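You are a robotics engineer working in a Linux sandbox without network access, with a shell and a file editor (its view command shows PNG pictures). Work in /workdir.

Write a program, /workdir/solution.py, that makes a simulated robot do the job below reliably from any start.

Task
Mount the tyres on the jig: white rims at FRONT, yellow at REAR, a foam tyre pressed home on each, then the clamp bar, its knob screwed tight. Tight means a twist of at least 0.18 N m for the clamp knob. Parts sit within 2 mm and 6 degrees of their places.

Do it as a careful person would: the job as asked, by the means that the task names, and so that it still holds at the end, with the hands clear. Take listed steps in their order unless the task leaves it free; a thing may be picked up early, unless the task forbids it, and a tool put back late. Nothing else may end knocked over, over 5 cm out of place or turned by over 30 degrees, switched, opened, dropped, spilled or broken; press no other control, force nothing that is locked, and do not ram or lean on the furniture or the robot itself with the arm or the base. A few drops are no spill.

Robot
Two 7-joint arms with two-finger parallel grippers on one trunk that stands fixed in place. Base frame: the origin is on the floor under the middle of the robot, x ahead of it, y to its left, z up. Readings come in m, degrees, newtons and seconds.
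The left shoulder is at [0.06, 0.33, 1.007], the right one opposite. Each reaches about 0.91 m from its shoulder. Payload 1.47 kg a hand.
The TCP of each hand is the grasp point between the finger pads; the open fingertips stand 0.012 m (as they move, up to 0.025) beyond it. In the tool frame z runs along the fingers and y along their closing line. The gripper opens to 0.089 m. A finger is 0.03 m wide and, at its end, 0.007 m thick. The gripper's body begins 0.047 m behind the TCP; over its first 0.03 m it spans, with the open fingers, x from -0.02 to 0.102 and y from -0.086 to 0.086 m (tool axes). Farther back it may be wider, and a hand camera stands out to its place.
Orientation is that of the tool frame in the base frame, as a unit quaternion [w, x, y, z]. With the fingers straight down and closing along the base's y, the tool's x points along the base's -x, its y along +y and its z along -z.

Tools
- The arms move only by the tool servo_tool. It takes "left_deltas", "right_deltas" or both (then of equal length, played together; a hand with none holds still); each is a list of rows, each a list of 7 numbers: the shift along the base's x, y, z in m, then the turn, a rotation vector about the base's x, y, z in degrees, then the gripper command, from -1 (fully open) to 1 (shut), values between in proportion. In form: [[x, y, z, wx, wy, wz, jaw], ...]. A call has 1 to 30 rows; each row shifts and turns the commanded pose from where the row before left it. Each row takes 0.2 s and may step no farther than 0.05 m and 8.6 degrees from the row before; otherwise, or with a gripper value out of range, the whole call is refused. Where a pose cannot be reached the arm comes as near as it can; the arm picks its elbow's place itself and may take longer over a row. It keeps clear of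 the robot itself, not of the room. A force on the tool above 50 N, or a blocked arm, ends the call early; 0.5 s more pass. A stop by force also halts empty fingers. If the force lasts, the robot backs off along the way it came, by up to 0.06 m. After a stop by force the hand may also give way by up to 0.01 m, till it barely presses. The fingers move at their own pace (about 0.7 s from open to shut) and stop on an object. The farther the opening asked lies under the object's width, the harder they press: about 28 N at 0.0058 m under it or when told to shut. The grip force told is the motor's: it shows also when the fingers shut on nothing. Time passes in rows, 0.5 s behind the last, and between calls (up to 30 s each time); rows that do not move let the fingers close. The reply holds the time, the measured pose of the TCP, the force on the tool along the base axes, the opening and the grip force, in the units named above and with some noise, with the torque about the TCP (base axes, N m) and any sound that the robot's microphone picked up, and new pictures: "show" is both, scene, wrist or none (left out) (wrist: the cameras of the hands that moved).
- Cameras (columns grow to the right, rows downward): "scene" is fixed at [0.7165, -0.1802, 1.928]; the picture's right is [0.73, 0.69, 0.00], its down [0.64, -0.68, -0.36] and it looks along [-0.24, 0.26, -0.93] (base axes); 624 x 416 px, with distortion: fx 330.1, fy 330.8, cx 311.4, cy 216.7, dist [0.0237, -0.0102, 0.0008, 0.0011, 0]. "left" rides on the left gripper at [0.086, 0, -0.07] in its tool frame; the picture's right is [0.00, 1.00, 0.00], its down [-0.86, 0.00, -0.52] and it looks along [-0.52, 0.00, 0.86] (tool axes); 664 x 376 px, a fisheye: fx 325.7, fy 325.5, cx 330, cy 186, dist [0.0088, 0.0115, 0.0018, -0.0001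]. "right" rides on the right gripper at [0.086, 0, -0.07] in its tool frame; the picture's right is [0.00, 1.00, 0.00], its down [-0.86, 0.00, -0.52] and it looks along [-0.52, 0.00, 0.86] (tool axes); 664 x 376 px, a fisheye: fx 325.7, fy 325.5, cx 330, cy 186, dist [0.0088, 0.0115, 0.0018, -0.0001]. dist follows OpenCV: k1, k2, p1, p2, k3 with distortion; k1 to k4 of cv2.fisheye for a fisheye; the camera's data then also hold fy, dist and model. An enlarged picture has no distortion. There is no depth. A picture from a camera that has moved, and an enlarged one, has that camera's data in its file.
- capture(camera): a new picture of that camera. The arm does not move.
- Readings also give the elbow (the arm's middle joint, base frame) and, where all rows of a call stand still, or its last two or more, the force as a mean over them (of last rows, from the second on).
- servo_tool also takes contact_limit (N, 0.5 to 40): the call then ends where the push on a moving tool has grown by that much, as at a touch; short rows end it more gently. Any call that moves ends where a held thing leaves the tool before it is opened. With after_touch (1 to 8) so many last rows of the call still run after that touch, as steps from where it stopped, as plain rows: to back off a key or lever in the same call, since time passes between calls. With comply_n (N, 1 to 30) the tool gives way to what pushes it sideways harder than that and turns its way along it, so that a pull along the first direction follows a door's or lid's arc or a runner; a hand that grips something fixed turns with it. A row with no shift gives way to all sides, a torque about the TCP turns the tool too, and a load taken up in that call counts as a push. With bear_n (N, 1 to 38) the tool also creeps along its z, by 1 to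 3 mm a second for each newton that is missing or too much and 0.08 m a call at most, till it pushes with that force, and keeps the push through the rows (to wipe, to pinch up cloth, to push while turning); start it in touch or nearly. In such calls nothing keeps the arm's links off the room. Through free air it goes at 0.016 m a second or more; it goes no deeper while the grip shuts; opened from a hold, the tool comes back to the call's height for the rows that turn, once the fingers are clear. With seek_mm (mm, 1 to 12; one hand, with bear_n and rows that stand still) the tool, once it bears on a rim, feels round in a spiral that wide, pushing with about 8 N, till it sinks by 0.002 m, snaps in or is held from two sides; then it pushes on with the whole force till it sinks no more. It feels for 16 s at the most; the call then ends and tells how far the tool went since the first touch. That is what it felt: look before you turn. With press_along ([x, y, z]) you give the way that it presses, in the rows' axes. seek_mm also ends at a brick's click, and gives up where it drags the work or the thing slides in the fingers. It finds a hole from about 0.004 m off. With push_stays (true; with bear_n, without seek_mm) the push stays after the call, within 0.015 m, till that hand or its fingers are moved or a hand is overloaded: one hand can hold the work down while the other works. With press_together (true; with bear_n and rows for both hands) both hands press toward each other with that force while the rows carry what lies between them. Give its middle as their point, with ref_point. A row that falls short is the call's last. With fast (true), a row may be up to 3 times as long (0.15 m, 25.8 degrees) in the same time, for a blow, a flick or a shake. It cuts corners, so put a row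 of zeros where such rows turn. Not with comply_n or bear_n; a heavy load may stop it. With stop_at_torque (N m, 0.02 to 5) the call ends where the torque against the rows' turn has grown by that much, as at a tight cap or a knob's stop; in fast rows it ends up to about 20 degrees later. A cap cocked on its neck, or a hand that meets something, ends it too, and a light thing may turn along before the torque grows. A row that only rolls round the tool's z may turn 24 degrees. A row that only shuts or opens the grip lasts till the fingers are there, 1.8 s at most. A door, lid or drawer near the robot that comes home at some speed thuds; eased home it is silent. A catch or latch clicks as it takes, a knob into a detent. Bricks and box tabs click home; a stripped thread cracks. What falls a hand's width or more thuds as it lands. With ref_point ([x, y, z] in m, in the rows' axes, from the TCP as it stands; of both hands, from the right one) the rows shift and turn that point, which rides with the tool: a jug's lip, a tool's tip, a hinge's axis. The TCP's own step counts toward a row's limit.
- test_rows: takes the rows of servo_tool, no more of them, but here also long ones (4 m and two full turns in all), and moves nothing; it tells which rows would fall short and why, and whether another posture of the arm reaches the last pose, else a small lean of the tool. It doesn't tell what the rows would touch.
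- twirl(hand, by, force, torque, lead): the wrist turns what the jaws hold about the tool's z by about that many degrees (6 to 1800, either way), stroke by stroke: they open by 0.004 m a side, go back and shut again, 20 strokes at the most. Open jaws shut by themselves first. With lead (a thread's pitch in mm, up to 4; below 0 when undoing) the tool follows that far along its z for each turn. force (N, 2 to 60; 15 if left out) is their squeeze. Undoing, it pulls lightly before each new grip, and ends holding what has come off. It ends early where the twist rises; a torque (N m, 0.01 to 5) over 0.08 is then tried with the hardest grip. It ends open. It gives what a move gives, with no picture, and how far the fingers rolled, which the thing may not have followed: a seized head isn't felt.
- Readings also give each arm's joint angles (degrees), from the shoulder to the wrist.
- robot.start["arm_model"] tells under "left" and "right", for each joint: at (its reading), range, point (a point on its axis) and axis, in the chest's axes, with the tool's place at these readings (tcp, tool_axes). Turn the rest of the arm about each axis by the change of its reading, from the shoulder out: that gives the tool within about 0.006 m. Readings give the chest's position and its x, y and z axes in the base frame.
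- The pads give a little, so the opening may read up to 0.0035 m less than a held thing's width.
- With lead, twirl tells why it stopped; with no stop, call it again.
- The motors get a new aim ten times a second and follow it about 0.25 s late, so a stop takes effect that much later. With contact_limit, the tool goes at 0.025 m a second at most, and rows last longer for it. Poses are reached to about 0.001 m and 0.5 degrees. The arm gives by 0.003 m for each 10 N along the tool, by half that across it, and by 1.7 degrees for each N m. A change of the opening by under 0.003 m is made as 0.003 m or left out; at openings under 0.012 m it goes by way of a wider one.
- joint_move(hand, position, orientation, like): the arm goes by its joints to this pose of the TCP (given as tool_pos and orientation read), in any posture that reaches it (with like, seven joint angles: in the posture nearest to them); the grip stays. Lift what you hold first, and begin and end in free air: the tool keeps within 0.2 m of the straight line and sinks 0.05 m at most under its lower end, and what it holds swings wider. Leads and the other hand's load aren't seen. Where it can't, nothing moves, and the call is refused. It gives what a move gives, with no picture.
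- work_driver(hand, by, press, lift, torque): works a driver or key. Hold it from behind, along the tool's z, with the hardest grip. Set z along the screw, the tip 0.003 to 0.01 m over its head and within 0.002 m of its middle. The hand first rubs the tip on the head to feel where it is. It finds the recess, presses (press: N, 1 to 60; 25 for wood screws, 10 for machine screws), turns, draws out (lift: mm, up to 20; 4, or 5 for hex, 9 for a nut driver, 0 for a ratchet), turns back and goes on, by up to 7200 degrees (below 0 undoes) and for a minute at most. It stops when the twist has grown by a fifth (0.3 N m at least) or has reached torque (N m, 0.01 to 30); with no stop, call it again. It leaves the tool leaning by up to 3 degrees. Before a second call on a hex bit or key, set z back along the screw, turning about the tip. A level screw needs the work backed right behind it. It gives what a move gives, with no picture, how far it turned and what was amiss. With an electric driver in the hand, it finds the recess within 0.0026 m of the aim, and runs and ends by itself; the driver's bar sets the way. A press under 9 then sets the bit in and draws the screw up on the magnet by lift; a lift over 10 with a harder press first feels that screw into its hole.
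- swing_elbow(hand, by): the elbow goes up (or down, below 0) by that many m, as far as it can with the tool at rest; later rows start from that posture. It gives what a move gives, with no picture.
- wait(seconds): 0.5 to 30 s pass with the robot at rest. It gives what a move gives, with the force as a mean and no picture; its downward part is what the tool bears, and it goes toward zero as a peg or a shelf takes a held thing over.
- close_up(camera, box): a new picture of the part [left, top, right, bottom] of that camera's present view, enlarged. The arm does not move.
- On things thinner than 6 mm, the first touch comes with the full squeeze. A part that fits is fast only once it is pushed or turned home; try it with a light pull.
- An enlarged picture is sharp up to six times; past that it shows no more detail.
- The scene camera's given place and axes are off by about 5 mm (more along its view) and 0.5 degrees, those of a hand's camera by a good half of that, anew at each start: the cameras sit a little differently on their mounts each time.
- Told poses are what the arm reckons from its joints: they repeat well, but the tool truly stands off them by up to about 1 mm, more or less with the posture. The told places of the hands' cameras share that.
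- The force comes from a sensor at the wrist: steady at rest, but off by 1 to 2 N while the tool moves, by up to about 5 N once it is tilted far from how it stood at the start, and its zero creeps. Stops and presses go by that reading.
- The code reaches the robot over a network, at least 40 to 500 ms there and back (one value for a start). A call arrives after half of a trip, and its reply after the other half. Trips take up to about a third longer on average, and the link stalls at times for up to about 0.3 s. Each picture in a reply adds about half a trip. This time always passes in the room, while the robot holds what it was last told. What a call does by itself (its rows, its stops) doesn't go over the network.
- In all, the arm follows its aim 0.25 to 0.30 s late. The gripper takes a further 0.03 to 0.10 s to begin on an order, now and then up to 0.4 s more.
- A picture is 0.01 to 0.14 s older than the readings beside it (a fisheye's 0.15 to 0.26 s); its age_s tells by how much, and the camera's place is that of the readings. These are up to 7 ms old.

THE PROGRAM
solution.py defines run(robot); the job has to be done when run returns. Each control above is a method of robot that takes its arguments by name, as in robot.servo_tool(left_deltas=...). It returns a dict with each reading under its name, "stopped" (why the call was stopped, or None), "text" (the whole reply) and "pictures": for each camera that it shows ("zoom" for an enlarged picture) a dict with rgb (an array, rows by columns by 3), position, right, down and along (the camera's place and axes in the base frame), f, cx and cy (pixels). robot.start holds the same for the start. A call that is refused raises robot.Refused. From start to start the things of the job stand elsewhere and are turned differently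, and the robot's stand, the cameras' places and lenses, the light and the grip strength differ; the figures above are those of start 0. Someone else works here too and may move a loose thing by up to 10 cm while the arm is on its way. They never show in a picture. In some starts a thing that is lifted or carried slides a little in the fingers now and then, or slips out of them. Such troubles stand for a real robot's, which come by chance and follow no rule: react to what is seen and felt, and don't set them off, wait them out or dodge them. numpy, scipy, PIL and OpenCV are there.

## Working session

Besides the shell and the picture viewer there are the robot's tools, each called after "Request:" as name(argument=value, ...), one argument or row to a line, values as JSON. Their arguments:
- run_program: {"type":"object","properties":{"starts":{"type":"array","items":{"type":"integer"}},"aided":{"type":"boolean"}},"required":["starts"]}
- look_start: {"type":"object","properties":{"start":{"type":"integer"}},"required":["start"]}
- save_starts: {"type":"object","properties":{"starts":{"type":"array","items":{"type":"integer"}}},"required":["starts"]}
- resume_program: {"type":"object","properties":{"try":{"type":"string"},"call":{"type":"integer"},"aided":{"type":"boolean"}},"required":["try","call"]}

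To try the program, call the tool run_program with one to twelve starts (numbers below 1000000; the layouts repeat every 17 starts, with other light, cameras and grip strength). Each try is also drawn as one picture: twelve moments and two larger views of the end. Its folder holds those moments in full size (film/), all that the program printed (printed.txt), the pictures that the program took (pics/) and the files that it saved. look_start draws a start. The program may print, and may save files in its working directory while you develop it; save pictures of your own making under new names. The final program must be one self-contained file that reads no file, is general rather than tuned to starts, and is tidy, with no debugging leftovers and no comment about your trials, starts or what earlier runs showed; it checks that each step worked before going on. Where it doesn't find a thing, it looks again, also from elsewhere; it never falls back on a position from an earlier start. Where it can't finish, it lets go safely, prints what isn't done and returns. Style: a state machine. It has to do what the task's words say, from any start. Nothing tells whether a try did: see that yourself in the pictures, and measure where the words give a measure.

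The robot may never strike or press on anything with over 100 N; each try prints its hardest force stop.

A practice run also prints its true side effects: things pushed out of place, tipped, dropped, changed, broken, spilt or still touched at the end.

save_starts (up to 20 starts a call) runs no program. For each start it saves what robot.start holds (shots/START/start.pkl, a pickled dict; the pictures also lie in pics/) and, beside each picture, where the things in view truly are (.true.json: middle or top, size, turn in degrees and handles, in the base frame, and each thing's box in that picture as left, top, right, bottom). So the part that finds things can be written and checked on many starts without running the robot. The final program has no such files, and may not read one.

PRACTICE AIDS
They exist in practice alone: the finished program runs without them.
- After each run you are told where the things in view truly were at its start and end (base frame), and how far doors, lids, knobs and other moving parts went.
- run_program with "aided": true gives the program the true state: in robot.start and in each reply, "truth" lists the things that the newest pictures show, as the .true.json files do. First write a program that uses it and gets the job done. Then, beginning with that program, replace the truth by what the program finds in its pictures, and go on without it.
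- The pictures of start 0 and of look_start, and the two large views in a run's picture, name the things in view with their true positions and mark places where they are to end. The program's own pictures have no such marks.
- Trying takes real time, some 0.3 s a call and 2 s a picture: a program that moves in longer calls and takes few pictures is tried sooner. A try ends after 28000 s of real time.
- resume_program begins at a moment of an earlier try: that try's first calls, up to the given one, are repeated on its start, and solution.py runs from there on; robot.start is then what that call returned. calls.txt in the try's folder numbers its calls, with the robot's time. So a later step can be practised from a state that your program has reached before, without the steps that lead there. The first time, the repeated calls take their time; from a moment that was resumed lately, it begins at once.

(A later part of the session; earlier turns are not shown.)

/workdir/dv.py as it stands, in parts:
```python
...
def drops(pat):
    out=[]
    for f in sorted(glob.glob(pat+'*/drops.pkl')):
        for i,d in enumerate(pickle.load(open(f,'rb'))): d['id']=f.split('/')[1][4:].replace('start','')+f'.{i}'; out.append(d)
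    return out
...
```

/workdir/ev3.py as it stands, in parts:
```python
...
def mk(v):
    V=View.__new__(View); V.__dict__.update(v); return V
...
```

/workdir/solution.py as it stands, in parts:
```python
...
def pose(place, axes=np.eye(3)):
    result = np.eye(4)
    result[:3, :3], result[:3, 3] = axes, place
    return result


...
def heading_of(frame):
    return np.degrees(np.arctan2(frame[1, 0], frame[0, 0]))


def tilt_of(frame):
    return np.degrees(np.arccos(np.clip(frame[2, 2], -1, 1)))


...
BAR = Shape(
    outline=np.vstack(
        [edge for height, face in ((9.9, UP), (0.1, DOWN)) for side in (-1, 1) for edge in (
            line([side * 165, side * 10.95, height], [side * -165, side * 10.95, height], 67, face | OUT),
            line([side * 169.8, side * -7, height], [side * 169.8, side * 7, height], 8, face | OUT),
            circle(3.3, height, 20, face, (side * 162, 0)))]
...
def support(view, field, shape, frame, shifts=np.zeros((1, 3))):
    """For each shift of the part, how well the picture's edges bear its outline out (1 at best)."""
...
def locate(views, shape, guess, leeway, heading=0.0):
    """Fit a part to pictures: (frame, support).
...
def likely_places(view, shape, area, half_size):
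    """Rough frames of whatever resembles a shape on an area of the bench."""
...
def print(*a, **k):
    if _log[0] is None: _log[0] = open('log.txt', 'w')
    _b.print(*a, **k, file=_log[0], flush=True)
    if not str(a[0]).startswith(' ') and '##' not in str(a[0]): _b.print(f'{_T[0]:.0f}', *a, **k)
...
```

```bash
cd /workdir; cat src/g_job.py; cat src/x_debug.py src/x_drop.py
```

```text
# ---------------------------------------------------------------- the job

SQUEEZE = 12 * MM       # the fingers are asked to close this far under a part's width
TWIST_ASKED, TWIST_AIMED_AT = 0.18, 0.26    # N m
MOST_SETBACKS, MOST_STATES = 20, 300


class State(enum.Enum):
    """Each state is a method of Job that returns the next state."""
    FIND_JIG = 'find_jig'
    CALIBRATE = 'calibrate'
    SURVEY = 'survey'
    CHOOSE = 'choose'
    APPROACH = 'approach'
    GRASP = 'grasp'
    CARRY = 'carry'
    SEAT = 'seat'
    PRESS = 'press'
    SCREW = 'screw'
    RELEASE = 'release'
    CHECK = 'check'
    RECOVER = 'recover'
    FINISH = 'finish'


class Job:
    def __init__(self, robot):
        self.robot = robot
        self.arms = [Arm(robot, 'left'), Arm(robot, 'right')]
        self.to_do = list(STEPS)
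        self.loose, self.mounted = [], []
        self.jig_guesses = self.guess_jig()
        self.rough_jig = None
        self.plan = None
        self.held = None        # the part's frame in the tool's
        self.goal = None        # the plan's goal as seen from the hand's present posture
        self.unloaded = 0.0     # the upward force on the tool before the part touched
        self.carrying = False   # the part is in the hand and not yet on its seat
        self.fast = False       # it has been pressed or screwed home

    @property
    def step(self):
        return self.to_do[0]

    def run(self):
        state, setbacks = State.FIND_JIG, 0
        for _ in range(MOST_STATES):
            if state is State.FINISH or setbacks > MOST_SETBACKS:
                break
            try:
                state = getattr(self, state.value)()
            except (Trouble, self.robot.Refused) as trouble:
                print(f'{state.name}: {trouble}')
                setbacks += 1
                state = State.FIND_JIG if self.arms[-1].jig is None else State.RECOVER
        self.finish()

    # ---- helpers

    def use(self, arm):
        for other in self.arms:
            if other is not arm:
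                other.park()
        return arm

    def arm_near(self, point):
        return self.use(min(self.arms, key=lambda arm: np.linalg.norm(point - arm.shoulder)))

    def guess_jig(self):
        """Rough frames of the jig, from the scene camera first and then from the hands."""
        def overviews():
            height, width = self.robot.start['pictures']['scene']['rgb'].shape[:2]
            yield View(self.robot.close_up(camera='scene', box=[0, 0, width, height])['pictures']['zoom'])
            for y in (0.05, -0.05, 0.3, -0.3):
                point = np.array([0.55, y, BENCH_HEIGHT])
                arm = self.arm_near(point)
                arm.go(arm.viewpoint(point, 0.45, 0, 31), within=0.01)
                yield arm.look(point, 1)

        for arm in self.arms:
            arm.unfold()
        for view in overviews():
            jig = spot_jig(view)
            if jig is not None:
                yield jig
                yield jig @ pose([2 * PLATE_MIDDLE, 0, 0], spin(180))

    def record(self, parts):
        """Enter parts in the list of loose ones; True if any was not known to be there."""
        news = False
        for part in parts:
            known = [other for other in self.loose if other.overlaps(part)]
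            if any(other.overlaps(part) for other in self.mounted) or any(
                    other.name == part.name and apart(other.frame, part.frame) < 6 * MM for other in known):
                continue
            self.loose = [other for other in self.loose if other not in known] + [part]
            news = True
        return news

    def missing(self):
        """The names of the parts still needed whose places are not all known."""
        needed, known = [step.name for step in self.to_do], [part.name for part in self.loose]
        return [name for name in SHAPES if known.count(name) < needed.count(name)]

    def above(self, part_frame, grip):
        """The tool that holds a part so, lifted to where things travel."""
        height = self.plan.arm.jig[2, 3] + TRAVEL_HEIGHT - part_frame[2, 3]
        return self.plan.arm.within_reach(raised(part_frame @ grip, max(height, 0)))

    def travel(self, tool):
        """Bring the hand to a pose, doing the turn on the near side of the jig."""
        arm = self.plan.arm
        near = [pose([min(0, arm.jig[0, 3] - end[0, 3]), 0, 0]) @ end for end in (arm.tool, tool)]
        arm.go(*near, tool)

    def sight(self, guess, leeway):
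        """Look at the part in question: its frame (None if it isn't there) and the picture."""
        arm, shape = self.plan.arm, self.plan.part.shape
        view = arm.look(carry(guess, [0, 0, shape.height / 2]), 0.13)
        frame, score = locate([view], shape, guess, leeway, heading_of(arm.tool))
        return frame if score > STILL_SEEN else None, view

    def sight_goal(self, view):
        """Take the goal from the lettering in this picture, so that the arm's own errors drop out."""
        jig = self.plan.arm.jig
        letters, pixels = read_letters(view, jig, 4 * MM)
        if len(letters) >= 3:
            self.goal = fit_jig([(view, letters, pixels)], jig, 1)[0] @ np.linalg.inv(jig) @ self.plan.goal

    def measure_held(self):
        """See how the part sits in the fingers and where its goal lies."""
        arm = self.plan.arm
        frame, view = self.sight(arm.tool @ self.held, (7, 3, 7, 1.5, 7, 3))
        if frame is None or not arm.holds(self.plan.part.shape.width):
            raise Trouble(f'the {self.plan.part.name} is not in the fingers as it was taken')
        self.held = np.linalg.inv(arm.tool) @ frame
        self.sight_goal(view)

    def gap(self):
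        """How far the held part stands above its goal."""
        return (self.plan.arm.tool @ self.held)[2, 3] - self.goal[2, 3]

    def let_go(self):
        arm = self.plan.arm
        arm.grip(self.plan.part.shape.width + PLAY)
        arm.go(self.above(arm.tool @ np.linalg.inv(self.plan.grip), self.plan.grip))

    def empty_hand(self):
        """Stand a carried part back where it was taken; let any other go where it is."""
        arm, part = self.plan.arm, self.plan.part
        if self.carrying:
            self.carrying = False
            if arm.follow([self.above(arm.tool @ self.held, np.linalg.inv(self.held))], stride=4 * MM, contact_limit=12):
                self.travel(self.above(part.frame, self.plan.grip))
                arm.follow([raised(part.frame @ self.plan.grip, -8 * MM)], stride=3 * MM, contact_limit=5)
        self.let_go()

    def fastening(self):
        """The state that follows once the part rests on its seat."""
        self.plan.part.frame = raised(self.goal, self.step.proud)
        return {'foam tyre': State.PRESS, 'clamp knob': State.SCREW}.get(self.step.name, State.RELEASE)

    # ---- states

    def find_jig(self):
        self.rough_jig = next(self.jig_guesses, None)
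        return State.FINISH if self.rough_jig is None else State.CALIBRATE

    def calibrate(self):
        """Each arm reads the jig's lettering from several sides."""
        for arm in self.arms:
            self.use(arm)
            arm.mount, arm.jig, readings = np.zeros(6), None, []
            for y, heading, lean in ((0, -60, 31), (0.04, -90, 0), (0.05, 0, 0), (0.04, 90, 0),
                                     (0.03, 60, 31), (-0.05, -70, 15)):
                point = carry(self.rough_jig, LETTER_ROW) + [0, y * arm.side, 0]
                arm.go(arm.viewpoint(point, 0.22, heading * arm.side, lean), within=0.01)
                view = arm.look(point, 0.13)
                letters, pixels = read_letters(view, self.rough_jig, 10 * MM if readings else 25 * MM)
                if len(letters) >= 5:
                    readings.append((view, letters, pixels))
                    self.rough_jig, mount, miss = fit_jig(readings, self.rough_jig, 20, 3)
            if len(readings) < 4 or miss > 0.4:
                raise Trouble("the jig's lettering can't be read")
            arm.jig, arm.mount = self.rough_jig, mount
        return State.SURVEY

    def survey(self):
        """Look over the bench, beginning where the hand last worked, till all parts are known."""
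        bench = raised(self.arms[0].jig, -PLATE_HEIGHT)[:3, 3]
        last = self.plan.arm.tool[1, 3] - bench[1] if self.plan else -0.2
        for x, row in ((-0.1, (0, 0.28, -0.28)), (-0.02, (0.14, -0.14, 0.42, -0.42)), (-0.18, (0, 0.2, -0.2))):
            for y in sorted(row, key=lambda y: abs(y - last)):
                if not self.missing():
                    return State.CHOOSE
                point = bench + [x, y, 0]
                arm = self.arm_near(point)
                arm.go(arm.viewpoint(point, 0.42, 0, 31), within=0.01)
                area = pose([bench[0], point[1], arm.jig[2, 3] - PLATE_HEIGHT])
                self.record(find_parts(arm.look(point, 1), (RIM, TYRE, KNOB, BAR), area, (0.26, 0.3)))
        if any(part.name == self.step.name for part in self.loose):
            return State.CHOOSE
        print(f'no loose {self.step.name} is to be found')
        return State.FINISH

    def choose(self):
        step = self.step
        plans = [plan_move(arm, part, step.frame(arm.jig),
                           [other for other in self.loose + self.mounted if other is not part])
                 for arm in self.arms for part in self.loose if part.name == step.name]
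        if not plans:
            return State.SURVEY
        best = min(plans, key=lambda plan: plan.cost)
        if best.grip is None:
            print(f'no arm can bring the {step}')
            return State.FINISH
        self.plan = best
        return State.APPROACH

    def approach(self):
        """Hover over the part and see whether it and its neighbours still lie as known."""
        arm, part = self.use(self.plan.arm), self.plan.part
        arm.asked = part.shape.width + PLAY
        self.travel(self.above(part.frame, self.plan.grip))
        frame, view = self.sight(part.frame, (7, 7, 2, 0.5, 0.5, 3))
        if frame is None:
            self.loose.remove(part)
        else:
            part.frame = frame
        area = pose([*part.frame[:2, 3], arm.jig[2, 3] - PLATE_HEIGHT])
        news = self.record(find_parts(view, (RIM, TYRE, KNOB), area, (0.15, 0.15)))
        if self.missing():
            return State.SURVEY
        return State.CHOOSE if news or frame is None else State.GRASP

    def grasp(self):
        arm, part, grip = self.plan.arm, self.plan.part, self.plan.grip
        arm.go(self.above(part.frame, grip), within=1.2 * MM)
        if not arm.follow([part.frame @ grip], stride=5 * MM, contact_limit=6):
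            raise Trouble(f'the fingers met something on the way to the {part.name}')
        frame, _ = self.sight(part.frame, (4, 4, 2, 0.5, 0.5, 2))
        if frame is None:
            raise Trouble(f'the {part.name} is not between the fingers')
        self.unloaded = arm.force[2]
        arm.grip(part.shape.width - SQUEEZE)
        if not arm.holds(part.shape.width):
            raise Trouble(f'the fingers did not close on the {part.name}')
        self.held, self.goal, self.fast, arm.snaps = np.linalg.inv(arm.tool) @ frame, self.plan.goal, False, 0
        self.held[1, 3] = 0     # the closing fingers have centred it
        if self.step.proud and apart(frame, self.goal) < 4 * MM and self.gap() < self.step.proud + 3 * MM:
            return self.fastening()
        self.carrying = True
        return State.CARRY

    def carry(self):
        arm, part = self.plan.arm, self.plan.part
        points = np.vstack([hand_points(part.shape.width), carry(self.held, part.shape.hull)])
        blocks = obstacles(arm.jig, [other for other in self.loose + self.mounted if other is not part])
        way = route(arm, self.goal @ np.linalg.inv(self.held), points, blocks)
        arm.go(way[0], *way)
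        self.measure_held()
        return State.SEAT

    def seat(self):
        """Aim from just above and lower by feel; where the part catches, lift and aim a little aside."""
        arm, step, shape = self.plan.arm, self.step, self.plan.part.shape
        hover = step.entry - step.seat + 4 * MM

        def tool(height, aside=(0, 0)):
            return pose([*np.multiply(aside, MM), height]) @ self.goal @ np.linalg.inv(self.held)

        for aside in ((0, 0), (0, 0), (1, 0), (-1, 0), (0, 1), (0, -1)):
            arm.go(tool(hover), within=1.5 * MM, stride=0.015)
            self.measure_held()
            arm.go(tool(hover, aside), within=0.6 * MM, lever=max(shape.length, shape.width) / 2)
            self.unloaded = arm.force[2]
            arm.follow([tool(step.proud - 4 * MM, aside)], stride=2.5 * MM, contact_limit=7)
            if not arm.holds(shape.width):
                raise Trouble(f'the {step.name} left the fingers')
            if self.gap() < step.proud + 2.2 * MM:
                self.carrying = False
                return self.fastening()
            arm.bear(self.unloaded)
        raise Trouble(f'the {step.name} does not go down')

    def press(self):
        """Push the tyre home; harder if its snap was not heard."""
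        arm = self.plan.arm
        arm.bear(self.unloaded + 15)
        if arm.snaps == 0:
            arm.bear(self.unloaded + 28)
        self.fast = arm.snaps > 0 or (self.gap() < 2 * MM and arm.force[2] > self.unloaded + 20)
        return State.RELEASE

    def screw(self):
        """Turn the knob clockwise in long strokes, and once it resists in short ones till it is tight."""
        arm = self.plan.arm
        arm.bear(self.unloaded + 3)
        start, travel = arm.tool, np.clip(self.gap(), 0, THREAD_LENGTH)
        pivot = self.held[:3, 3] * [1, 0, 1]
        axis = carry(start, pivot)

        def tool(angle, turned):
            return raised(turned_about(start, [0, 0, angle], axis), -min(THREAD_PITCH * turned / 360, travel))

        def limit(way):
            angle = 0
            while abs(heading_of(start) + angle) < 170 and arm.reaches(tool(angle + way, 0)):
                angle += way
            return angle

        first, last = limit(5), limit(-5)
        angle, turned, zero, twists = 0, 0, arm.twist(axis), []
        while len(twists) < 4 or np.mean(twists[-4:]) < TWIST_AIMED_AT:
            if len(twists) > 24 or turned > 360 * (THREAD_LENGTH / THREAD_PITCH + 4):
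                break
            if angle - last < 15:
                arm.grip(KNOB.width + PLAY)
                arm.go(tool(first, turned), within=1 * MM, pivot=pivot)
                angle, zero = first, arm.twist(axis)
                arm.grip(KNOB.width - SQUEEZE)
                if not arm.holds(KNOB.width):
                    raise Trouble('the fingers did not close on the knob')
            stroke, limits = (15, {}) if twists else (angle - last, {'stop_at_torque': 0.2})
            arm.follow([tool(angle - stroke, turned + stroke)], pivot=pivot, settle=0, **limits)
            reached = heading_of(arm.tool) - heading_of(start)
            angle, turned = reached, turned + max(angle - reached, 5)
            twists.append(arm.twist(axis) - zero)
            if not arm.stopped and max(twists[-4:]) < 0.08:
                twists = []
        self.fast = len(twists) >= 4 and np.mean(twists[-4:]) >= TWIST_ASKED
        return State.RELEASE

    def release(self):
        arm = self.plan.arm
        if arm.force[2] > self.unloaded + 4:
            arm.bear(self.unloaded + 2)
        self.let_go()
        return State.CHECK

    def check(self):
        """See that the part has stayed where it belongs."""
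        part = self.plan.part
        frame, view = self.sight(raised(self.goal, 2 * MM), (3, 3, 6, 0.5, 0.5, 3))
        self.sight_goal(view)
        if frame is None:
            raise Trouble(f'the {part.name} is not seen in its place')
        part.frame = frame
        if apart(frame, self.goal) > 2 * MM or frame[2, 3] > self.goal[2, 3] + 2.5 * MM:
            raise Trouble(f'the {part.name} is not seated')
        if self.step.proud and not self.fast:
            raise Trouble(f'the {part.name} is not fast yet')
        part.frame = self.plan.goal
        self.loose.remove(part)
        self.mounted.append(part)
        self.to_do.pop(0)
        return State.CHOOSE if self.to_do else State.FINISH

    def recover(self):
        """Empty the hand. A part that it lost is looked for anew."""
        if self.plan:
            arm, part = self.plan.arm, self.plan.part
            if self.carrying and not arm.holds(part.shape.width):
                self.loose.remove(part)
                self.carrying = False
            self.empty_hand()
        return State.SURVEY

    def finish(self):
        """Leave with empty hands and tell what is left."""
        for move in [self.empty_hand] * (self.plan is not None and bool(self.to_do)) + [arm.park for arm in self.arms]:
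            try:
                move()
            except (Trouble, self.robot.Refused) as trouble:
                print(f'FINISH: {trouble}')
        print('Not done: ' + '; '.join(map(str, self.to_do)) if self.to_do else 'All parts are mounted.')


def run(robot):
    Job(robot).run()


# ======== development logging ========
np.set_printoptions(precision=1, suppress=True, linewidth=200)
import builtins as _b, pickle as _pk
_log = [None]
def print(*a, **k):
    if _log[0] is None: _log[0] = open('log.txt', 'w')
    _b.print(*a, **k, file=_log[0], flush=True)
    if not str(a[0]).startswith(' ') and '##' not in str(a[0]): _b.print(f'{_T[0]:.0f}', *a, **k)
_S = []
import time as _tm
_W0 = _tm.time(); _LIMIT = [2000]
_T = [0.0]; _N = [0]; _truth = []
def _wrap(cls, name, after=None, before=None):
    old = getattr(cls, name) if not isinstance(cls, dict) else cls[name]
    def new(*a, **k):
        if before: before(*a, **k)
        r = old(*a, **k)
        if after: after(r, *a, **k)
        return r
    if isinstance(cls, dict): cls[name] = new
    else: setattr(cls, name, new)
def _ang(f): return np.array([np.degrees(np.arcsin(-f[1, 2])), np.degrees(np.arcsin(f[0, 2])), heading_of(f)])
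def _note(r, a, reply):
    _T[0] = reply['time_s']
    if _T[0] > _LIMIT[0] or _tm.time() - _W0 > 1500: print('WATCHDOG'); raise SystemExit
    known = ('time_s', 'left_', 'right_', 'chest', 'left joints', 'right joints')
    extra = [l for l in reply.get('text', '').split('\n') if l and not l.startswith(known)]
    if _T[0] > 0:
        print(f"     {_T[0]:.1f} {a.name[0]} {a.tool[:3,3]*1e3} h{heading_of(a.tool):.1f} l{180-tilt_of(a.tool):.1f} F{a.force} Tz{a.torque[2]:.2f} op{a.opening*1e3:.1f} g{reply[a.name+'_finger_force']}", (a.stopped or '')[:110], [e for e in extra if not e.startswith('stop')] or '')
_wrap(Arm, 'note', _note)
for _s in State:
    if _s.value:
        _wrap(Job, _s.value, before=lambda j, _s=_s: print(f'{_T[0]:.0f} ## {_s.name} {j.to_do[0] if j.to_do else ""}'))
def _plan(r, j):
    p = j.plan
    if p and r is State.APPROACH:
        print(f'  PLAN {p.arm.name} cost {p.cost:.1f} part {p.part.frame[:3,3]*1e3} lean {180-tilt_of(p.grip):.0f} h {heading_of(p.part.frame@p.grip):.0f}>{heading_of(p.goal@p.grip):.0f}')
_wrap(Job, 'choose', _plan)
_wrap(Job, 'calibrate', lambda r, j: [print('  CAL', a.name, a.jig[:3, 3] * 1e3, f'{heading_of(a.jig):.2f}', np.round(a.mount, 2).tolist()) for a in j.arms])
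_wrap(Job, 'survey', lambda r, j: print('  LOOSE', [(p.name, (p.frame[:3, 3] * 1e3).round().tolist()) for p in j.loose]))
_last = [None]
_wrap(globals(), 'locate', lambda r, *a, **k: _last.__setitem__(0, r))
def _sight(r, j, guess, leeway):
    f, s = _last[0]
    a = j.plan.arm
    _S.append(dict(t=_T[0], name=j.plan.part.name, guess=guess, leeway=leeway, tool=a.tool, mount=a.mount, arm=a.name, frame=f, score=s, jig=a.jig, grip=j.plan.grip, goal=j.plan.goal, eye=r[1].eye))
    _pk.dump(_S, open('sights.pkl', 'wb'))
    print(f'  SIGHT {j.plan.part.name} {s:.2f} at {f[:3,3]*1e3} ang {_ang(f)} d {(f[:3,3]-guess[:3,3])*1e3} {turn_vector(f[:3,:3]@guess[:3,:3].T)}')
_wrap(Job, 'sight', _sight)
_wrap(globals(), 'read_letters', lambda r, *a: _N.__setitem__(0, len(r[0])))
_wrap(Job, 'sight_goal', lambda r, j, v: print(f'  GOAL n{_N[0]} {(j.goal[:3,3]-j.plan.goal[:3,3])*1e3} {wrap(heading_of(j.goal)-heading_of(j.plan.goal)):.2f}'))
_wrap(Job, 'gap', lambda r, j: print(f'  GAP {j.plan.part.name} {r*1e3:.1f} off {((j.plan.arm.tool@j.held)[:2,3]-j.goal[:2,3])*1e3} in tool {j.plan.arm.tool[:3,:3].T@np.r_[((j.plan.arm.tool@j.held)[:2,3]-j.goal[:2,3])*1e3,0]} {j.plan.arm.name} snaps {j.plan.arm.snaps}'))
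_wrap(Arm, 'twist', lambda r, a, ax: print(f'  TWIST {r:.3f}'))
_wrap(Job, 'measure_held', lambda r, j: print(f'  HELD {j.plan.arm.name} {j.plan.part.name} {(j.held[:3,3]-np.linalg.inv(j.plan.grip)[:3,3])*1e3} {turn_vector(j.held[:3,:3]@j.plan.grip[:3,:3])}'))


# ======== development: let parts go on purpose ========
import random as _r
_rng = _r.Random(); _drop = dict(at=None, job=None, tried=set(), n=0, where=None); _D = []
DROP_P, DROP_SPAN = 0.6, (0.8, 9.0)
def _arm_drop(j):
    _drop['job'] = j
    if _drop['n'] == 0 and not _drop['tried']: _rng.seed(int(j.robot.start['pictures']['scene']['rgb'].sum()))
    key = len(j.to_do)
    _drop['at'] = _T[0] + _rng.uniform(*DROP_SPAN) if key not in _drop['tried'] and _rng.random() < DROP_P else None
    _drop['tried'].add(key)
_wrap(Job, 'carry', before=_arm_drop)
_send = Arm.send
def _dsend(a, steps, settle=1, **limits):
    j = _drop['job']
    if _drop['at'] is None or not j.carrying: return _send(a, steps, settle, **limits)
    k = max(0, int((_drop['at'] - _T[0]) / 0.2))
    steps = [*steps, *np.zeros((settle, 6))]
    if k >= len(steps) + 2 or k > 26: return _send(a, steps, 0, **limits)
    _drop['at'] = None; _drop['n'] += 1
    jaw = lambda w: float(np.clip(1 - 2 * w / FULL_OPENING, -1, 1))
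    steps = (steps + [np.zeros(6)] * 6)[:k + 3]
    if 'contact_limit' in limits or k == 0: steps = [np.zeros(6)] * 3; k = 0
    rows = [[*map(float, s), jaw(a.asked if i < k else j.plan.part.shape.width + 0.016)] for i, s in enumerate(steps)]
    a.note(a.robot.servo_tool(**{a.name + '_deltas': rows}))
    a.stopped = 'let go on purpose'
    print(f'DROP {j.plan.part.name} at {(a.tool[:3,3]-a.jig[:3,3])*1e3}')
    return False
Arm.send = _dsend
```

```bash
cd /workdir; cat ev3.py; cat src/x_coll2.py; cat dv.py; cat pic.py; ls runs | tail -30
```

```text
import sys,time; from dv import drops
import solution; from solution import *
from builtins import print
def mk(v):
    V=View.__new__(View); V.__dict__.update(v); return V
if __name__=='__main__':
  for d in drops(sys.argv[1]):
    if sys.argv[2:] and d['id'] not in sys.argv[2:]: continue
    V=[mk(v) for v in d['views']]; K=[Part(n,f) for n,f in d['known']]; t0=time.time()
    F=find_strays(V,d['name'],np.r_[d['point'][:2],d['jig'][2,3]+0.02],K)
    T=[t for t in d['truth'] if t['name']==d['name'] and all(np.linalg.norm(np.array(t['centre'][:2])-p.frame[:2,3])>0.008 for p in K if p.name==d['name'])]
    o=[]
    for p in F:
        t=min(T,key=lambda t:np.linalg.norm(p.middle-t['centre'])) if T else dict(centre=np.zeros(3),tilt=0); e=(p.middle-t['centre'])*1e3
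        sc=[round(float(support(v,v.edges,p.shape,p.frame)[0]),2) for v in V]
        o.append(f"{'FALSE ' if np.linalg.norm(e)>7 else ''}e{e} tilt {tilt_of(p.frame):.0f}/{t['tilt']} {sc}")
    print(d['id'],d['name'],f'{time.time()-t0:.0f}s',len(T),' | '.join(o),flush=True)


_rec = Job.recover
def _recover(j):
    if j.plan.arm.stopped != 'let go on purpose': return _rec(j)
    arm, part = j.plan.arm, j.plan.part
    point = np.r_[arm.tool[:2, 3], arm.jig[2, 3]]
    j.loose.remove(part); j.carrying = False
    arm.asked = FULL_OPENING
    arm.go(raised(arm.tool, 0.06))
    views = []
    for heading, lean in ((-70, 5), (0, 40), (70, 5)):
        arm.go(arm.viewpoint(point, 0.3, heading, lean), within=0.01)
        views.append(arm.look(point, 0.16))
    truth = j.robot.capture(camera=arm.name).get('truth')
    _D.append(dict(name=part.name, point=point, jig=arm.jig, truth=truth, t=_T[0], known=[(p.name, p.frame) for p in j.loose + j.mounted],
                   views=[dict(rgb=v.rgb, eye=v.eye, axes=v.axes, focal=v.focal, centre=v.centre) for v in views]))
    _pk.dump(_D, open('drops.pkl', 'wb'))
    area = pose([*point[:2], arm.jig[2, 3] - PLATE_HEIGHT])
    j.record(find_parts(views[1], (RIM, TYRE, KNOB, BAR), area, (0.2, 0.25)))
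    if part.name in j.missing():
        print('SKIP', part.name)
        j.to_do.pop(0)
        if part.shape is BAR: j.loose.append(Part('clamp bar', pose([0, 0, 0])))
    return State.CHOOSE if j.to_do else State.FINISH
Job.recover = _recover
Job.screw = lambda j: State.FINISH
import pickle,glob,sys,cv2,numpy as np
def drops(pat):
    out=[]
    for f in sorted(glob.glob(pat+'*/drops.pkl')):
        for i,d in enumerate(pickle.load(open(f,'rb'))): d['id']=f.split('/')[1][4:].replace('start','')+f'.{i}'; out.append(d)
    return out
if __name__=='__main__':
    D=drops(sys.argv[1]); ims=[]
    for d in D:
        im=cv2.resize(d['views'][int(sys.argv[2])]['rgb'][:,:,::-1],(330,330),interpolation=cv2.INTER_AREA).copy(); cv2.putText(im,d['id']+' '+d['name'],(4,16),0,0.5,(0,255,255),1); ims.append(im)
    while len(ims)%5: ims.append(ims[0]*0)
    cv2.imwrite('v/m.png',np.vstack([np.hstack(ims[i:i+5]) for i in range(0,len(ims),5)])); print(len(D)); 
    t=D[0]['truth']; print(type(t), str(t)[:900])
import sys,glob,re
def pics(d):
    Z=sorted(glob.glob(d+'/pics/*zoom.png'),key=lambda p:int(re.findall(r'(\d+)_zoom',p)[0]))
    C=[(int(l.split()[0]),float(l.split()[1])) for l in open(d+'/calls.txt') if 'close_up' in l]
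    return [(c,t,z) for (c,t),z in zip(C,Z)]
def at(d,t): return min(pics(d),key=lambda x:abs(x[1]-t))[2]
if __name__=='__main__':
    from mont import montage
    d=sys.argv[1]; f=[at(d,float(t)) for t in sys.argv[4:]]; print(f)
    montage(f,'v/m.png',int(sys.argv[2]),float(sys.argv[3]))
014_start2
014_start3
014_start5
015_start10
015_start3
016_start3
017_start3
018_start3
019_start1
019_start10
019_start13
019_start3
020_start17
020_start19
020_start21
020_start22
020_start23
020_start24
020_start25
020_start26
020_start28
020_start29
020_start31
020_start32
021_start34
021_start35
021_start37
021_start39
021_start40
021_start44
```

```bash
cd /workdir; time python3 ev3.py runs/021 2>&1 | tail -120
```

```text
34.0 foam tyre 4s 1 e[ 1.7 -1.3  0.9] tilt 3/3 [0.74, 0.82, 0.9] | FALSE e[  2.1 -93.6 -23.7] tilt 15/3 [0.62, 0.74, 0.49]
34.1 foam tyre 4s 2 e[ 1.4  0.  -2.9] tilt 39/39 [0.84, 0.82, 0.82] | e[ 2.7  0.3 -3.1] tilt 5/3 [0.71, 0.75, 0.89] | FALSE e[ -6.6 -68.9 -32.8] tilt 15/39 [0.64, 0.82, 0.55]
34.2 clamp bar 5s 1 
35.0 foam tyre 4s 1 e[-1.7 -0.1  0.9] tilt 1/0 [0.76, 0.87, 0.78] | FALSE e[ 25.2 -37.7  35.9] tilt 88/0 [0.73, 0.2, 0.64] | FALSE e[ -2.5 -76.3  -4.7] tilt 14/0 [0.72, 0.62, 0.48]
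35.1 foam tyre 4s 2 e[-1.7  0.5  2.4] tilt 10/10 [0.8, 0.85, 0.88] | e[-1.7  0.2  1.8] tilt 0/0 [0.73, 0.84, 0.87]
35.2 foam tyre 4s 3 e[-0.9 -2.3 -2.9] tilt 1/0 [0.94, 0.83, 0.93] | FALSE e[ -58.1 -156.4   22.7] tilt 89/10 [0.83, 0.3, 0.75] | FALSE e[ -57.8 -145.8  -67.2] tilt 89/10 [0.76, 0.09, 0.76]
35.3 clamp bar 4s 1 e[-2.1 -0.5  1.7] tilt 2/0 [0.94, 0.83, 0.93]
35.4 clamp knob 4s 1 
37.0 white rim 5s 1 e[ 2.6 -0.3  0. ] tilt 0/0 [0.94, 0.85, 0.93] | FALSE e[-162.7  -14.4  -11.4] tilt 55/0 [0.81, 0.0, 0.68]
39.0 white rim 6s 1 e[-1.6 -0.6  1.3] tilt 11/11 [0.94, 0.96, 0.91] | FALSE e[ 34.    3.7 -40.8] tilt 87/11 [0.62, 0.25, 0.78] | FALSE e[-92.8 -36.7  16.9] tilt 125/11 [0.56, 0.01, 0.79]
39.1 yellow rim 6s 1 e[-1.3 -0.   1.1] tilt 26/26 [0.98, 0.98, 0.94] | FALSE e[ 25.6  -9.2 -29.3] tilt 77/26 [0.81, 0.27, 0.83]
40.0 white rim 6s 1 e[0.3 1.7 1.9] tilt 0/0 [0.92, 0.91, 0.91] | FALSE e[-155.7   18.8  -50.3] tilt 124/0 [0.77, 0.36, 0.42]
40.1 white rim 6s 1 e[0.1 1.8 1.7] tilt 0/0 [0.93, 0.91, 0.93] | FALSE e[ 23.1 -93.8 -15.4] tilt 88/0 [0.58, 0.02, 0.76] | FALSE e[-108.1  -66.7    9.5] tilt 124/0 [0.58, 0.1, 0.65] | FALSE e[  22.1 -118.2  -29.1] tilt 88/0 [0.41, 0.17, 0.7]
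40.2 yellow rim 6s 1 e[0.  2.5 2.5] tilt 25/26 [0.78, 0.94, 0.95] | FALSE e[ 23.  -11.7 -27.9] tilt 89/26 [0.79, -0.01, 0.78] | FALSE e[ 24.4 -42.9  41. ] tilt 89/26 [0.76, 0.32, 0.63] | FALSE e[ 22.3  40.  -30.8] tilt 88/26 [0.56, 0.1, 0.6]
40.3 foam tyre 4s 1 e[-1.5  1.3 -3.3] tilt 0/0 [0.76, 0.9, 0.85] | FALSE e[-83.2  15.1 -28.8] tilt 5/0 [0.64, 0.88, 0.7] | FALSE e[ -1.9 -92.3 -14.7] tilt 22/0 [0.67, 0.82, 0.59] | FALSE e[-121.2  -38.8   -0.5] tilt 55/0 [0.65, 0.25, 0.75]
40.4 foam tyre 4s 2 e[-2.3  0.9 -2.2] tilt 1/0 [0.84, 0.9, 0.88] | e[-1.7  1.8 -0.8] tilt 3/0 [0.66, 0.79, 0.87]
40.5 clamp bar 5s 1 
44.0 yellow rim 6s 1 e[-0.5 -1.5  0.7] tilt 11/11 [0.97, 0.96, 0.95] | FALSE e[-21.3 -12.4 -27.1] tilt 92/11 [0.77, 0.71, 0.59]
44.1 yellow rim 5s 1 e[-0.5 -1.2  1.1] tilt 1/0 [0.96, 0.97, 0.98] | FALSE e[ 23.3  29.5 -16. ] tilt 97/0 [0.71, 0.18, 0.66]
44.2 foam tyre 4s 1 e[-1.1 -2.2  0.5] tilt 21/22 [0.81, 0.85, 0.84] | FALSE e[97.5 58.3 -9. ] tilt 23/22 [0.65, 0.81, 0.57] | FALSE e[ 98.6 -22.6 -11. ] tilt 31/22 [0.54, 0.81, 0.61] | FALSE e[ 37.3  14.6 -39. ] tilt 85/22 [0.53, 0.2, 0.61]
real	1m34.707s
user	1m34.777s
sys	0m0.655s
```

```bash
cd /workdir; python3 dv.py runs/021 1 | head -3 | cut -c1-600; grep -h -B3 -A3 "left the tool" runs/0{19,20}_*/log.txt | cut -c1-220 | head -80
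```

```text
20
<class 'list'> [{'name': 'white rim', 'centre': [0.685, 0.126, 0.845], 'size': [0.054, 0.054, 0.026], 'yaw': -90.0, 'tilt': 0, 'foot_top_z': [0.832, 0.858]}, {'name': 'white rim', 'centre': [0.685, 0.204, 0.845], 'size': [0.054, 0.054, 0.026], 'yaw': -30.0, 'tilt': 0, 'foot_top_z': [0.832, 0.858]}, {'name': 'yellow rim', 'centre': [0.685, 0.034, 0.845], 'size': [0.054, 0.054, 0.026], 'yaw': -36.0, 'tilt': 0, 'foot_top_z': [0.832, 0.858]}, {'name': 'yellow rim', 'centre': [0.685, -0.044, 0.845], 'size': [0.054, 0.054, 0.026], 'yaw': 30.0, 'tilt': 0, 'foot_top_z': [0.832, 0.858]}, {'name': 'clam
     339.9 l [473.6  83.2 850. ] h-90.3 l0.4 F[0.2 0.2 0.2] Tz-0.04 op21.8 g27.7  
340 ## CARRY clamp bar on the wheels
     341.1 l [473.2  82.1 921.4] h-90.2 l0.4 F[ 0.1  0.2 -2. ] Tz0.00 op21.8 g27.9  
     343.2 l [633.5  79.9 922.3] h-90.2 l0.2 F[ 0.2  0.  -0.2] Tz0.01 op9.6 g0.0 stopped in row 8 (left hand): the held thing left the tool; the commanded pose is now the measured one 
CARRY: the left arm was stopped in row 8 (left hand): the held thing left the tool; the commanded pose is now the measured one
343 ## RECOVER clamp bar on the wheels
     344.6 l [633.5  79.9 922.2] h-90.2 l0.2 F[ 0.2  0.  -0.2] Tz0.00 op29.6 g0.2  
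     345.7 l [633.4  79.9 922.2] h-90.2 l0.2 F[ 0.3  0.  -0.1] Tz0.00 op29.6 g0.1  
--
  GOAL n8 [-0.5 -0.3  0.2] -0.06
  HELD left clamp bar [0.9 1.8 3.4] [-0.3 -0.4  0. ]
378 ## SEAT clamp bar on the wheels
     382.8 l [583.1 -18.8 921.9] h-90.2 l0.2 F[ 0.2 -0.1 -0.3] Tz-0.01 op9.3 g0.0 stopped in row 1 (left hand): the held thing left the tool; the commanded pose is now the measured one 
SEAT: the left arm was stopped in row 1 (left hand): the held thing left the tool; the commanded pose is now the measured one
383 ## RECOVER clamp bar on the wheels
     384.6 l [582.8 -18.6 921.7] h-90.2 l0.2 F[ 0.2 -0.1 -0.3] Tz0.01 op30.4 g0.1  
     385.8 l [582.8 -18.7 922.8] h-90.2 l0.2 F[-0.2 -0.1  0.3] Tz-0.01 op30.4 g0.0  
--
     301.7 r [ 639.8 -274.   843.9] h90.4 l0.5 F[0.2 0.  0.3] Tz0.00 op62.1 g28.1  
302 ## CARRY foam tyre on the REAR inner rim
     303.1 r [ 640.2 -272.3  917.5] h89.8 l0.2 F[0.3 0.2 0. ] Tz0.00 op62.1 g27.8  
     305.1 r [ 634.1 -137.3  916.8] h89.8 l0.2 F[ 0.4 -0.1  0.1] Tz0.01 op49.9 g0.0 stopped in row 5 (right hand): the held thing left the tool; the commanded pose is now the measured one 
CARRY: the right arm was stopped in row 5 (right hand): the held thing left the tool; the commanded pose is now the measured one
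305 ## RECOVER foam tyre on the REAR inner rim
     306.8 r [ 634.2 -137.2  917. ] h89.8 l0.2 F[0.4 0.1 0.2] Tz0.01 op70.1 g0.1  
     308.1 r [ 634.2 -137.2  917. ] h89.8 l0.2 F[0.4 0.  0.1] Tz0.00 op70.1 g0.0  grep: runs/019_*/log.txt: No such file or directory
```

View /workdir/v/m.png

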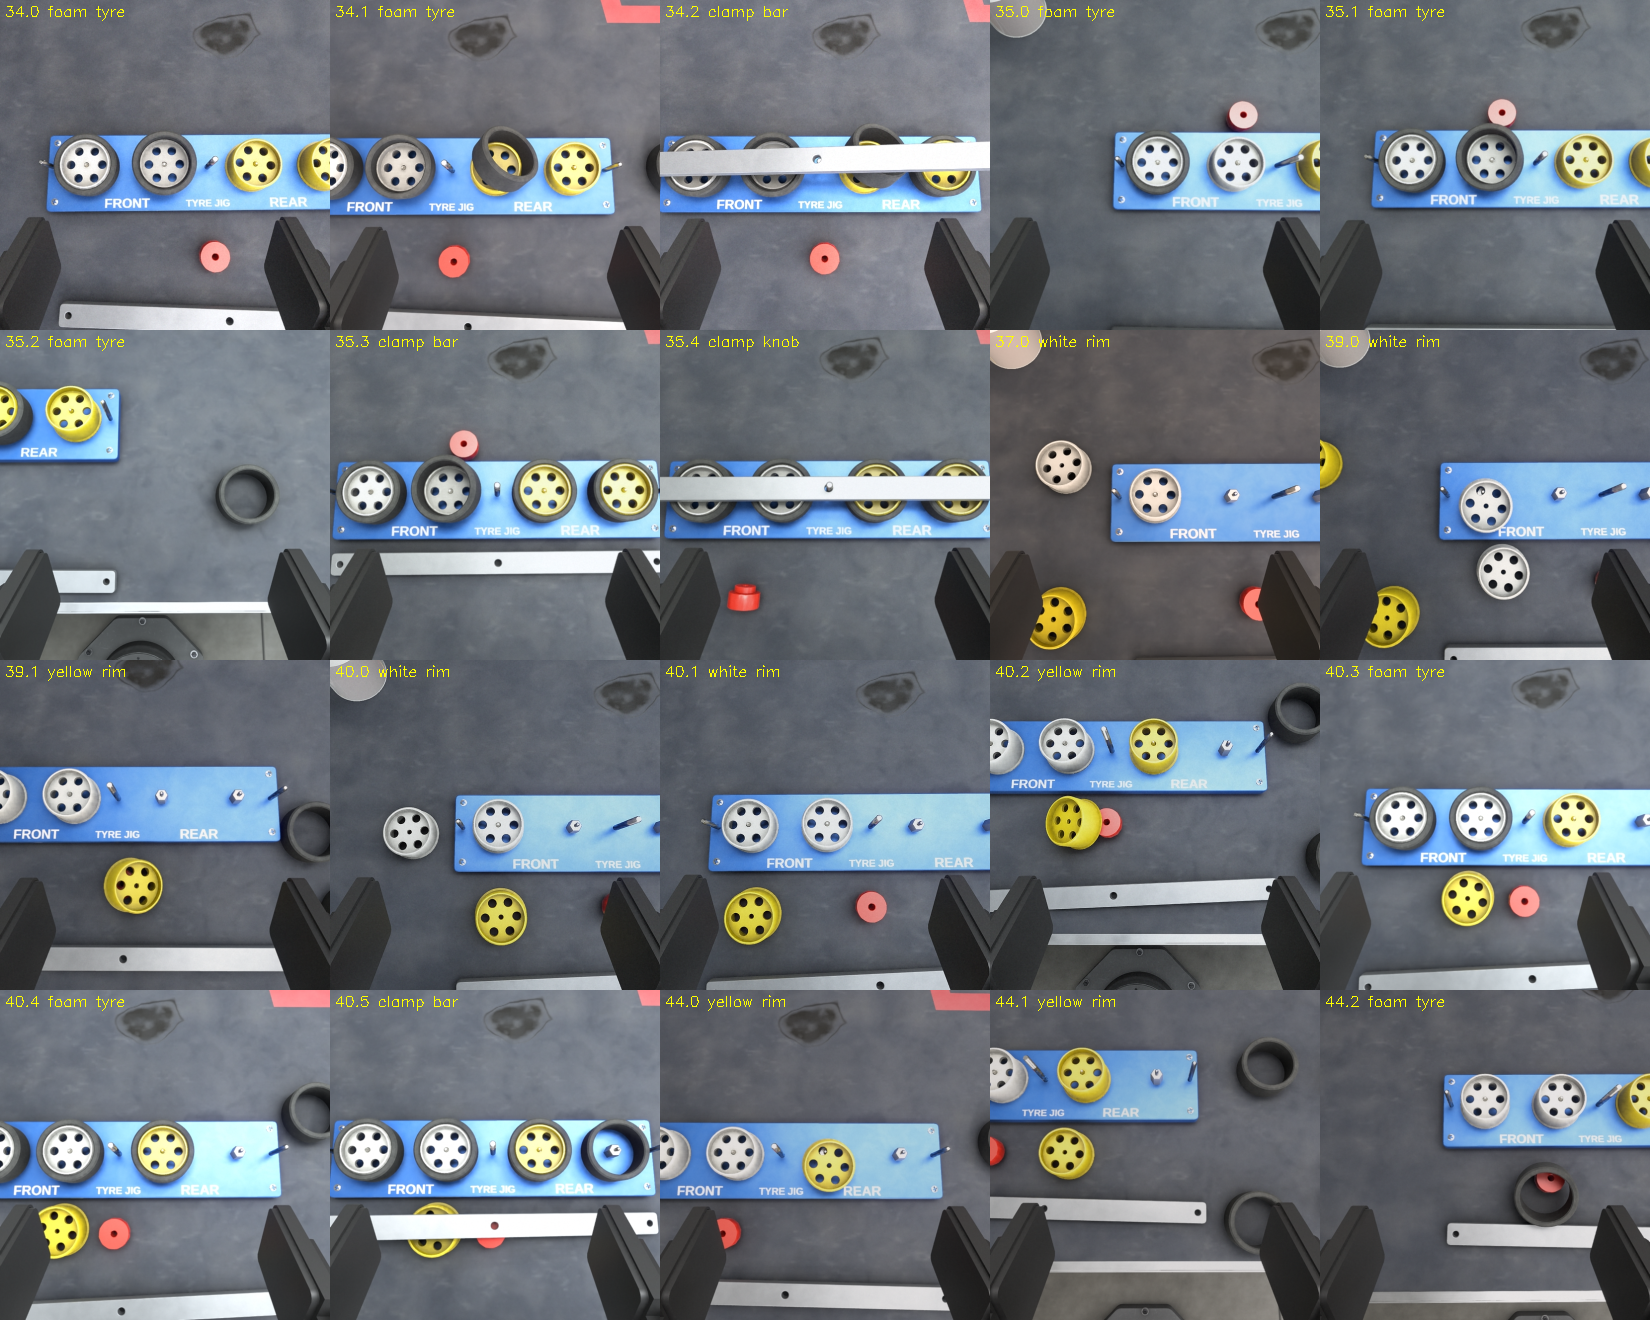

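```bash
cd /workdir; cat > t15.py <<'E'
import sys; from dv import drops
from ev3 import mk
import solution; from solution import *
from builtins import print
ims=[]
for d in drops('runs/021'):
    if d['id'] not in ('34.2','40.5','35.3','35.4'): continue
    V=[mk(v) for v in d['views']]; pt=np.r_[d['point'][:2],d['jig'][2,3]+0.02]
    t=[t for t in d['truth'] if t['name']==d['name']]; print(d['id'],t,pt)
    for v in V:
        ims.append(cv2.resize(v.rgb[:,:,::-1],(420,420),interpolation=cv2.INTER_AREA))
        if d['name']=='clamp bar':
            for g in likely_places(v,BAR,pose(pt),(0.3,0.3)):
                f,s=locate(V,BAR,g,(15,20,25,90,7,2),heading_of(g))
                print('  guess',g[:3,3]*1e3,heading_of(g),'fit',f[:3,3]*1e3,tilt_of(f),heading_of(f),[round(float(support(u,u.edges,BAR,f)[0]),2) for u in V])
cv2.imwrite('v/m.png',np.hstack([np.vstack(ims[i:i+3]) for i in range(0,12,3)]))
E
python3 t15.py
```

```text
34.2 [{'name': 'clamp bar', 'centre': [0.685, 0.082, 0.887], 'size': [0.34, 0.022, 0.01], 'yaw': -90.0, 'tilt': 11, 'foot_top_z': [0.855, 0.919]}] [0.7 0.1 0.9]
  guess [683.7  82.3 853.2] -89.99999999999999 fit [662.5  80.1 884.8] 13.986564528316197 -90.14284027779763 [0.37, 0.42, 0.52]
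  guess [691.9  70.5 853.2] -88.5 fit [670.4  73.4 853.7] 76.71624731812958 -88.33882771973973 [0.08, 0.65, 0.13]
  guess [681.4  68.4 853.2] 88.5 fit [671.1  85.2 822.5] 11.262804433411155 89.21186517869202 [0.07, 0.33, 0.34]
35.3 [{'name': 'clamp bar', 'centre': [0.565, 0.13, 0.825], 'size': [0.34, 0.022, 0.01], 'yaw': -90.0, 'tilt': 0, 'foot_top_z': [0.82, 0.83]}] [0.6 0.1 0.9]
  guess [577.5 110.4 853.6] -89.99999999999999 fit [598.   93.5 865.3] 70.33749454402033 -90.18056586972205 [0.93, 0.37, 0.76]
  guess [565.5 126.4 853.6] -89.99999999999999 fit [562.7 129.5 821.7] 2.0448449126572426 -89.83750161766513 [0.94, 0.83, 0.93]
  guess [577.5 140.4 853.6] -89.99999999999999 fit [598.3 128.4 867. ] 69.09287583838139 -90.17340751464198 [0.82, 0.41, 0.87]
35.4 [{'name': 'clamp knob', 'centre': [0.533, 0.213, 0.835], 'size': [0.03, 0.03, 0.02], 'yaw': 86.0, 'tilt': 90, 'foot_top_z': [0.815, 0.855]}] [0.6 0.1 0.9]
40.5 [{'name': 'clamp bar', 'centre': [0.561, -0.021, 0.846], 'size': [0.34, 0.022, 0.01], 'yaw': -90.0, 'tilt': 7, 'foot_top_z': [0.82, 0.873]}] [ 0.6 -0.   0.9]
  guess [565.2 -11.4 850.6] -87.0 fit [580.2 -10.8 844. ] 57.59476530170809 -86.13196752111892 [0.55, 0.29, 0.52]
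  guess [559.6 -17.8 850.6] -89.99999999999999 fit [582.1 -20.9 842.9] 64.89560951051368 -89.47323429196109 [0.58, 0.41, 0.59]
  guess [565.   -7.4 850.6] -87.0 fit [588.1  -9.1 832.1] 71.69127989942041 -88.58737059743973 [0.57, 0.25, 0.58]
```

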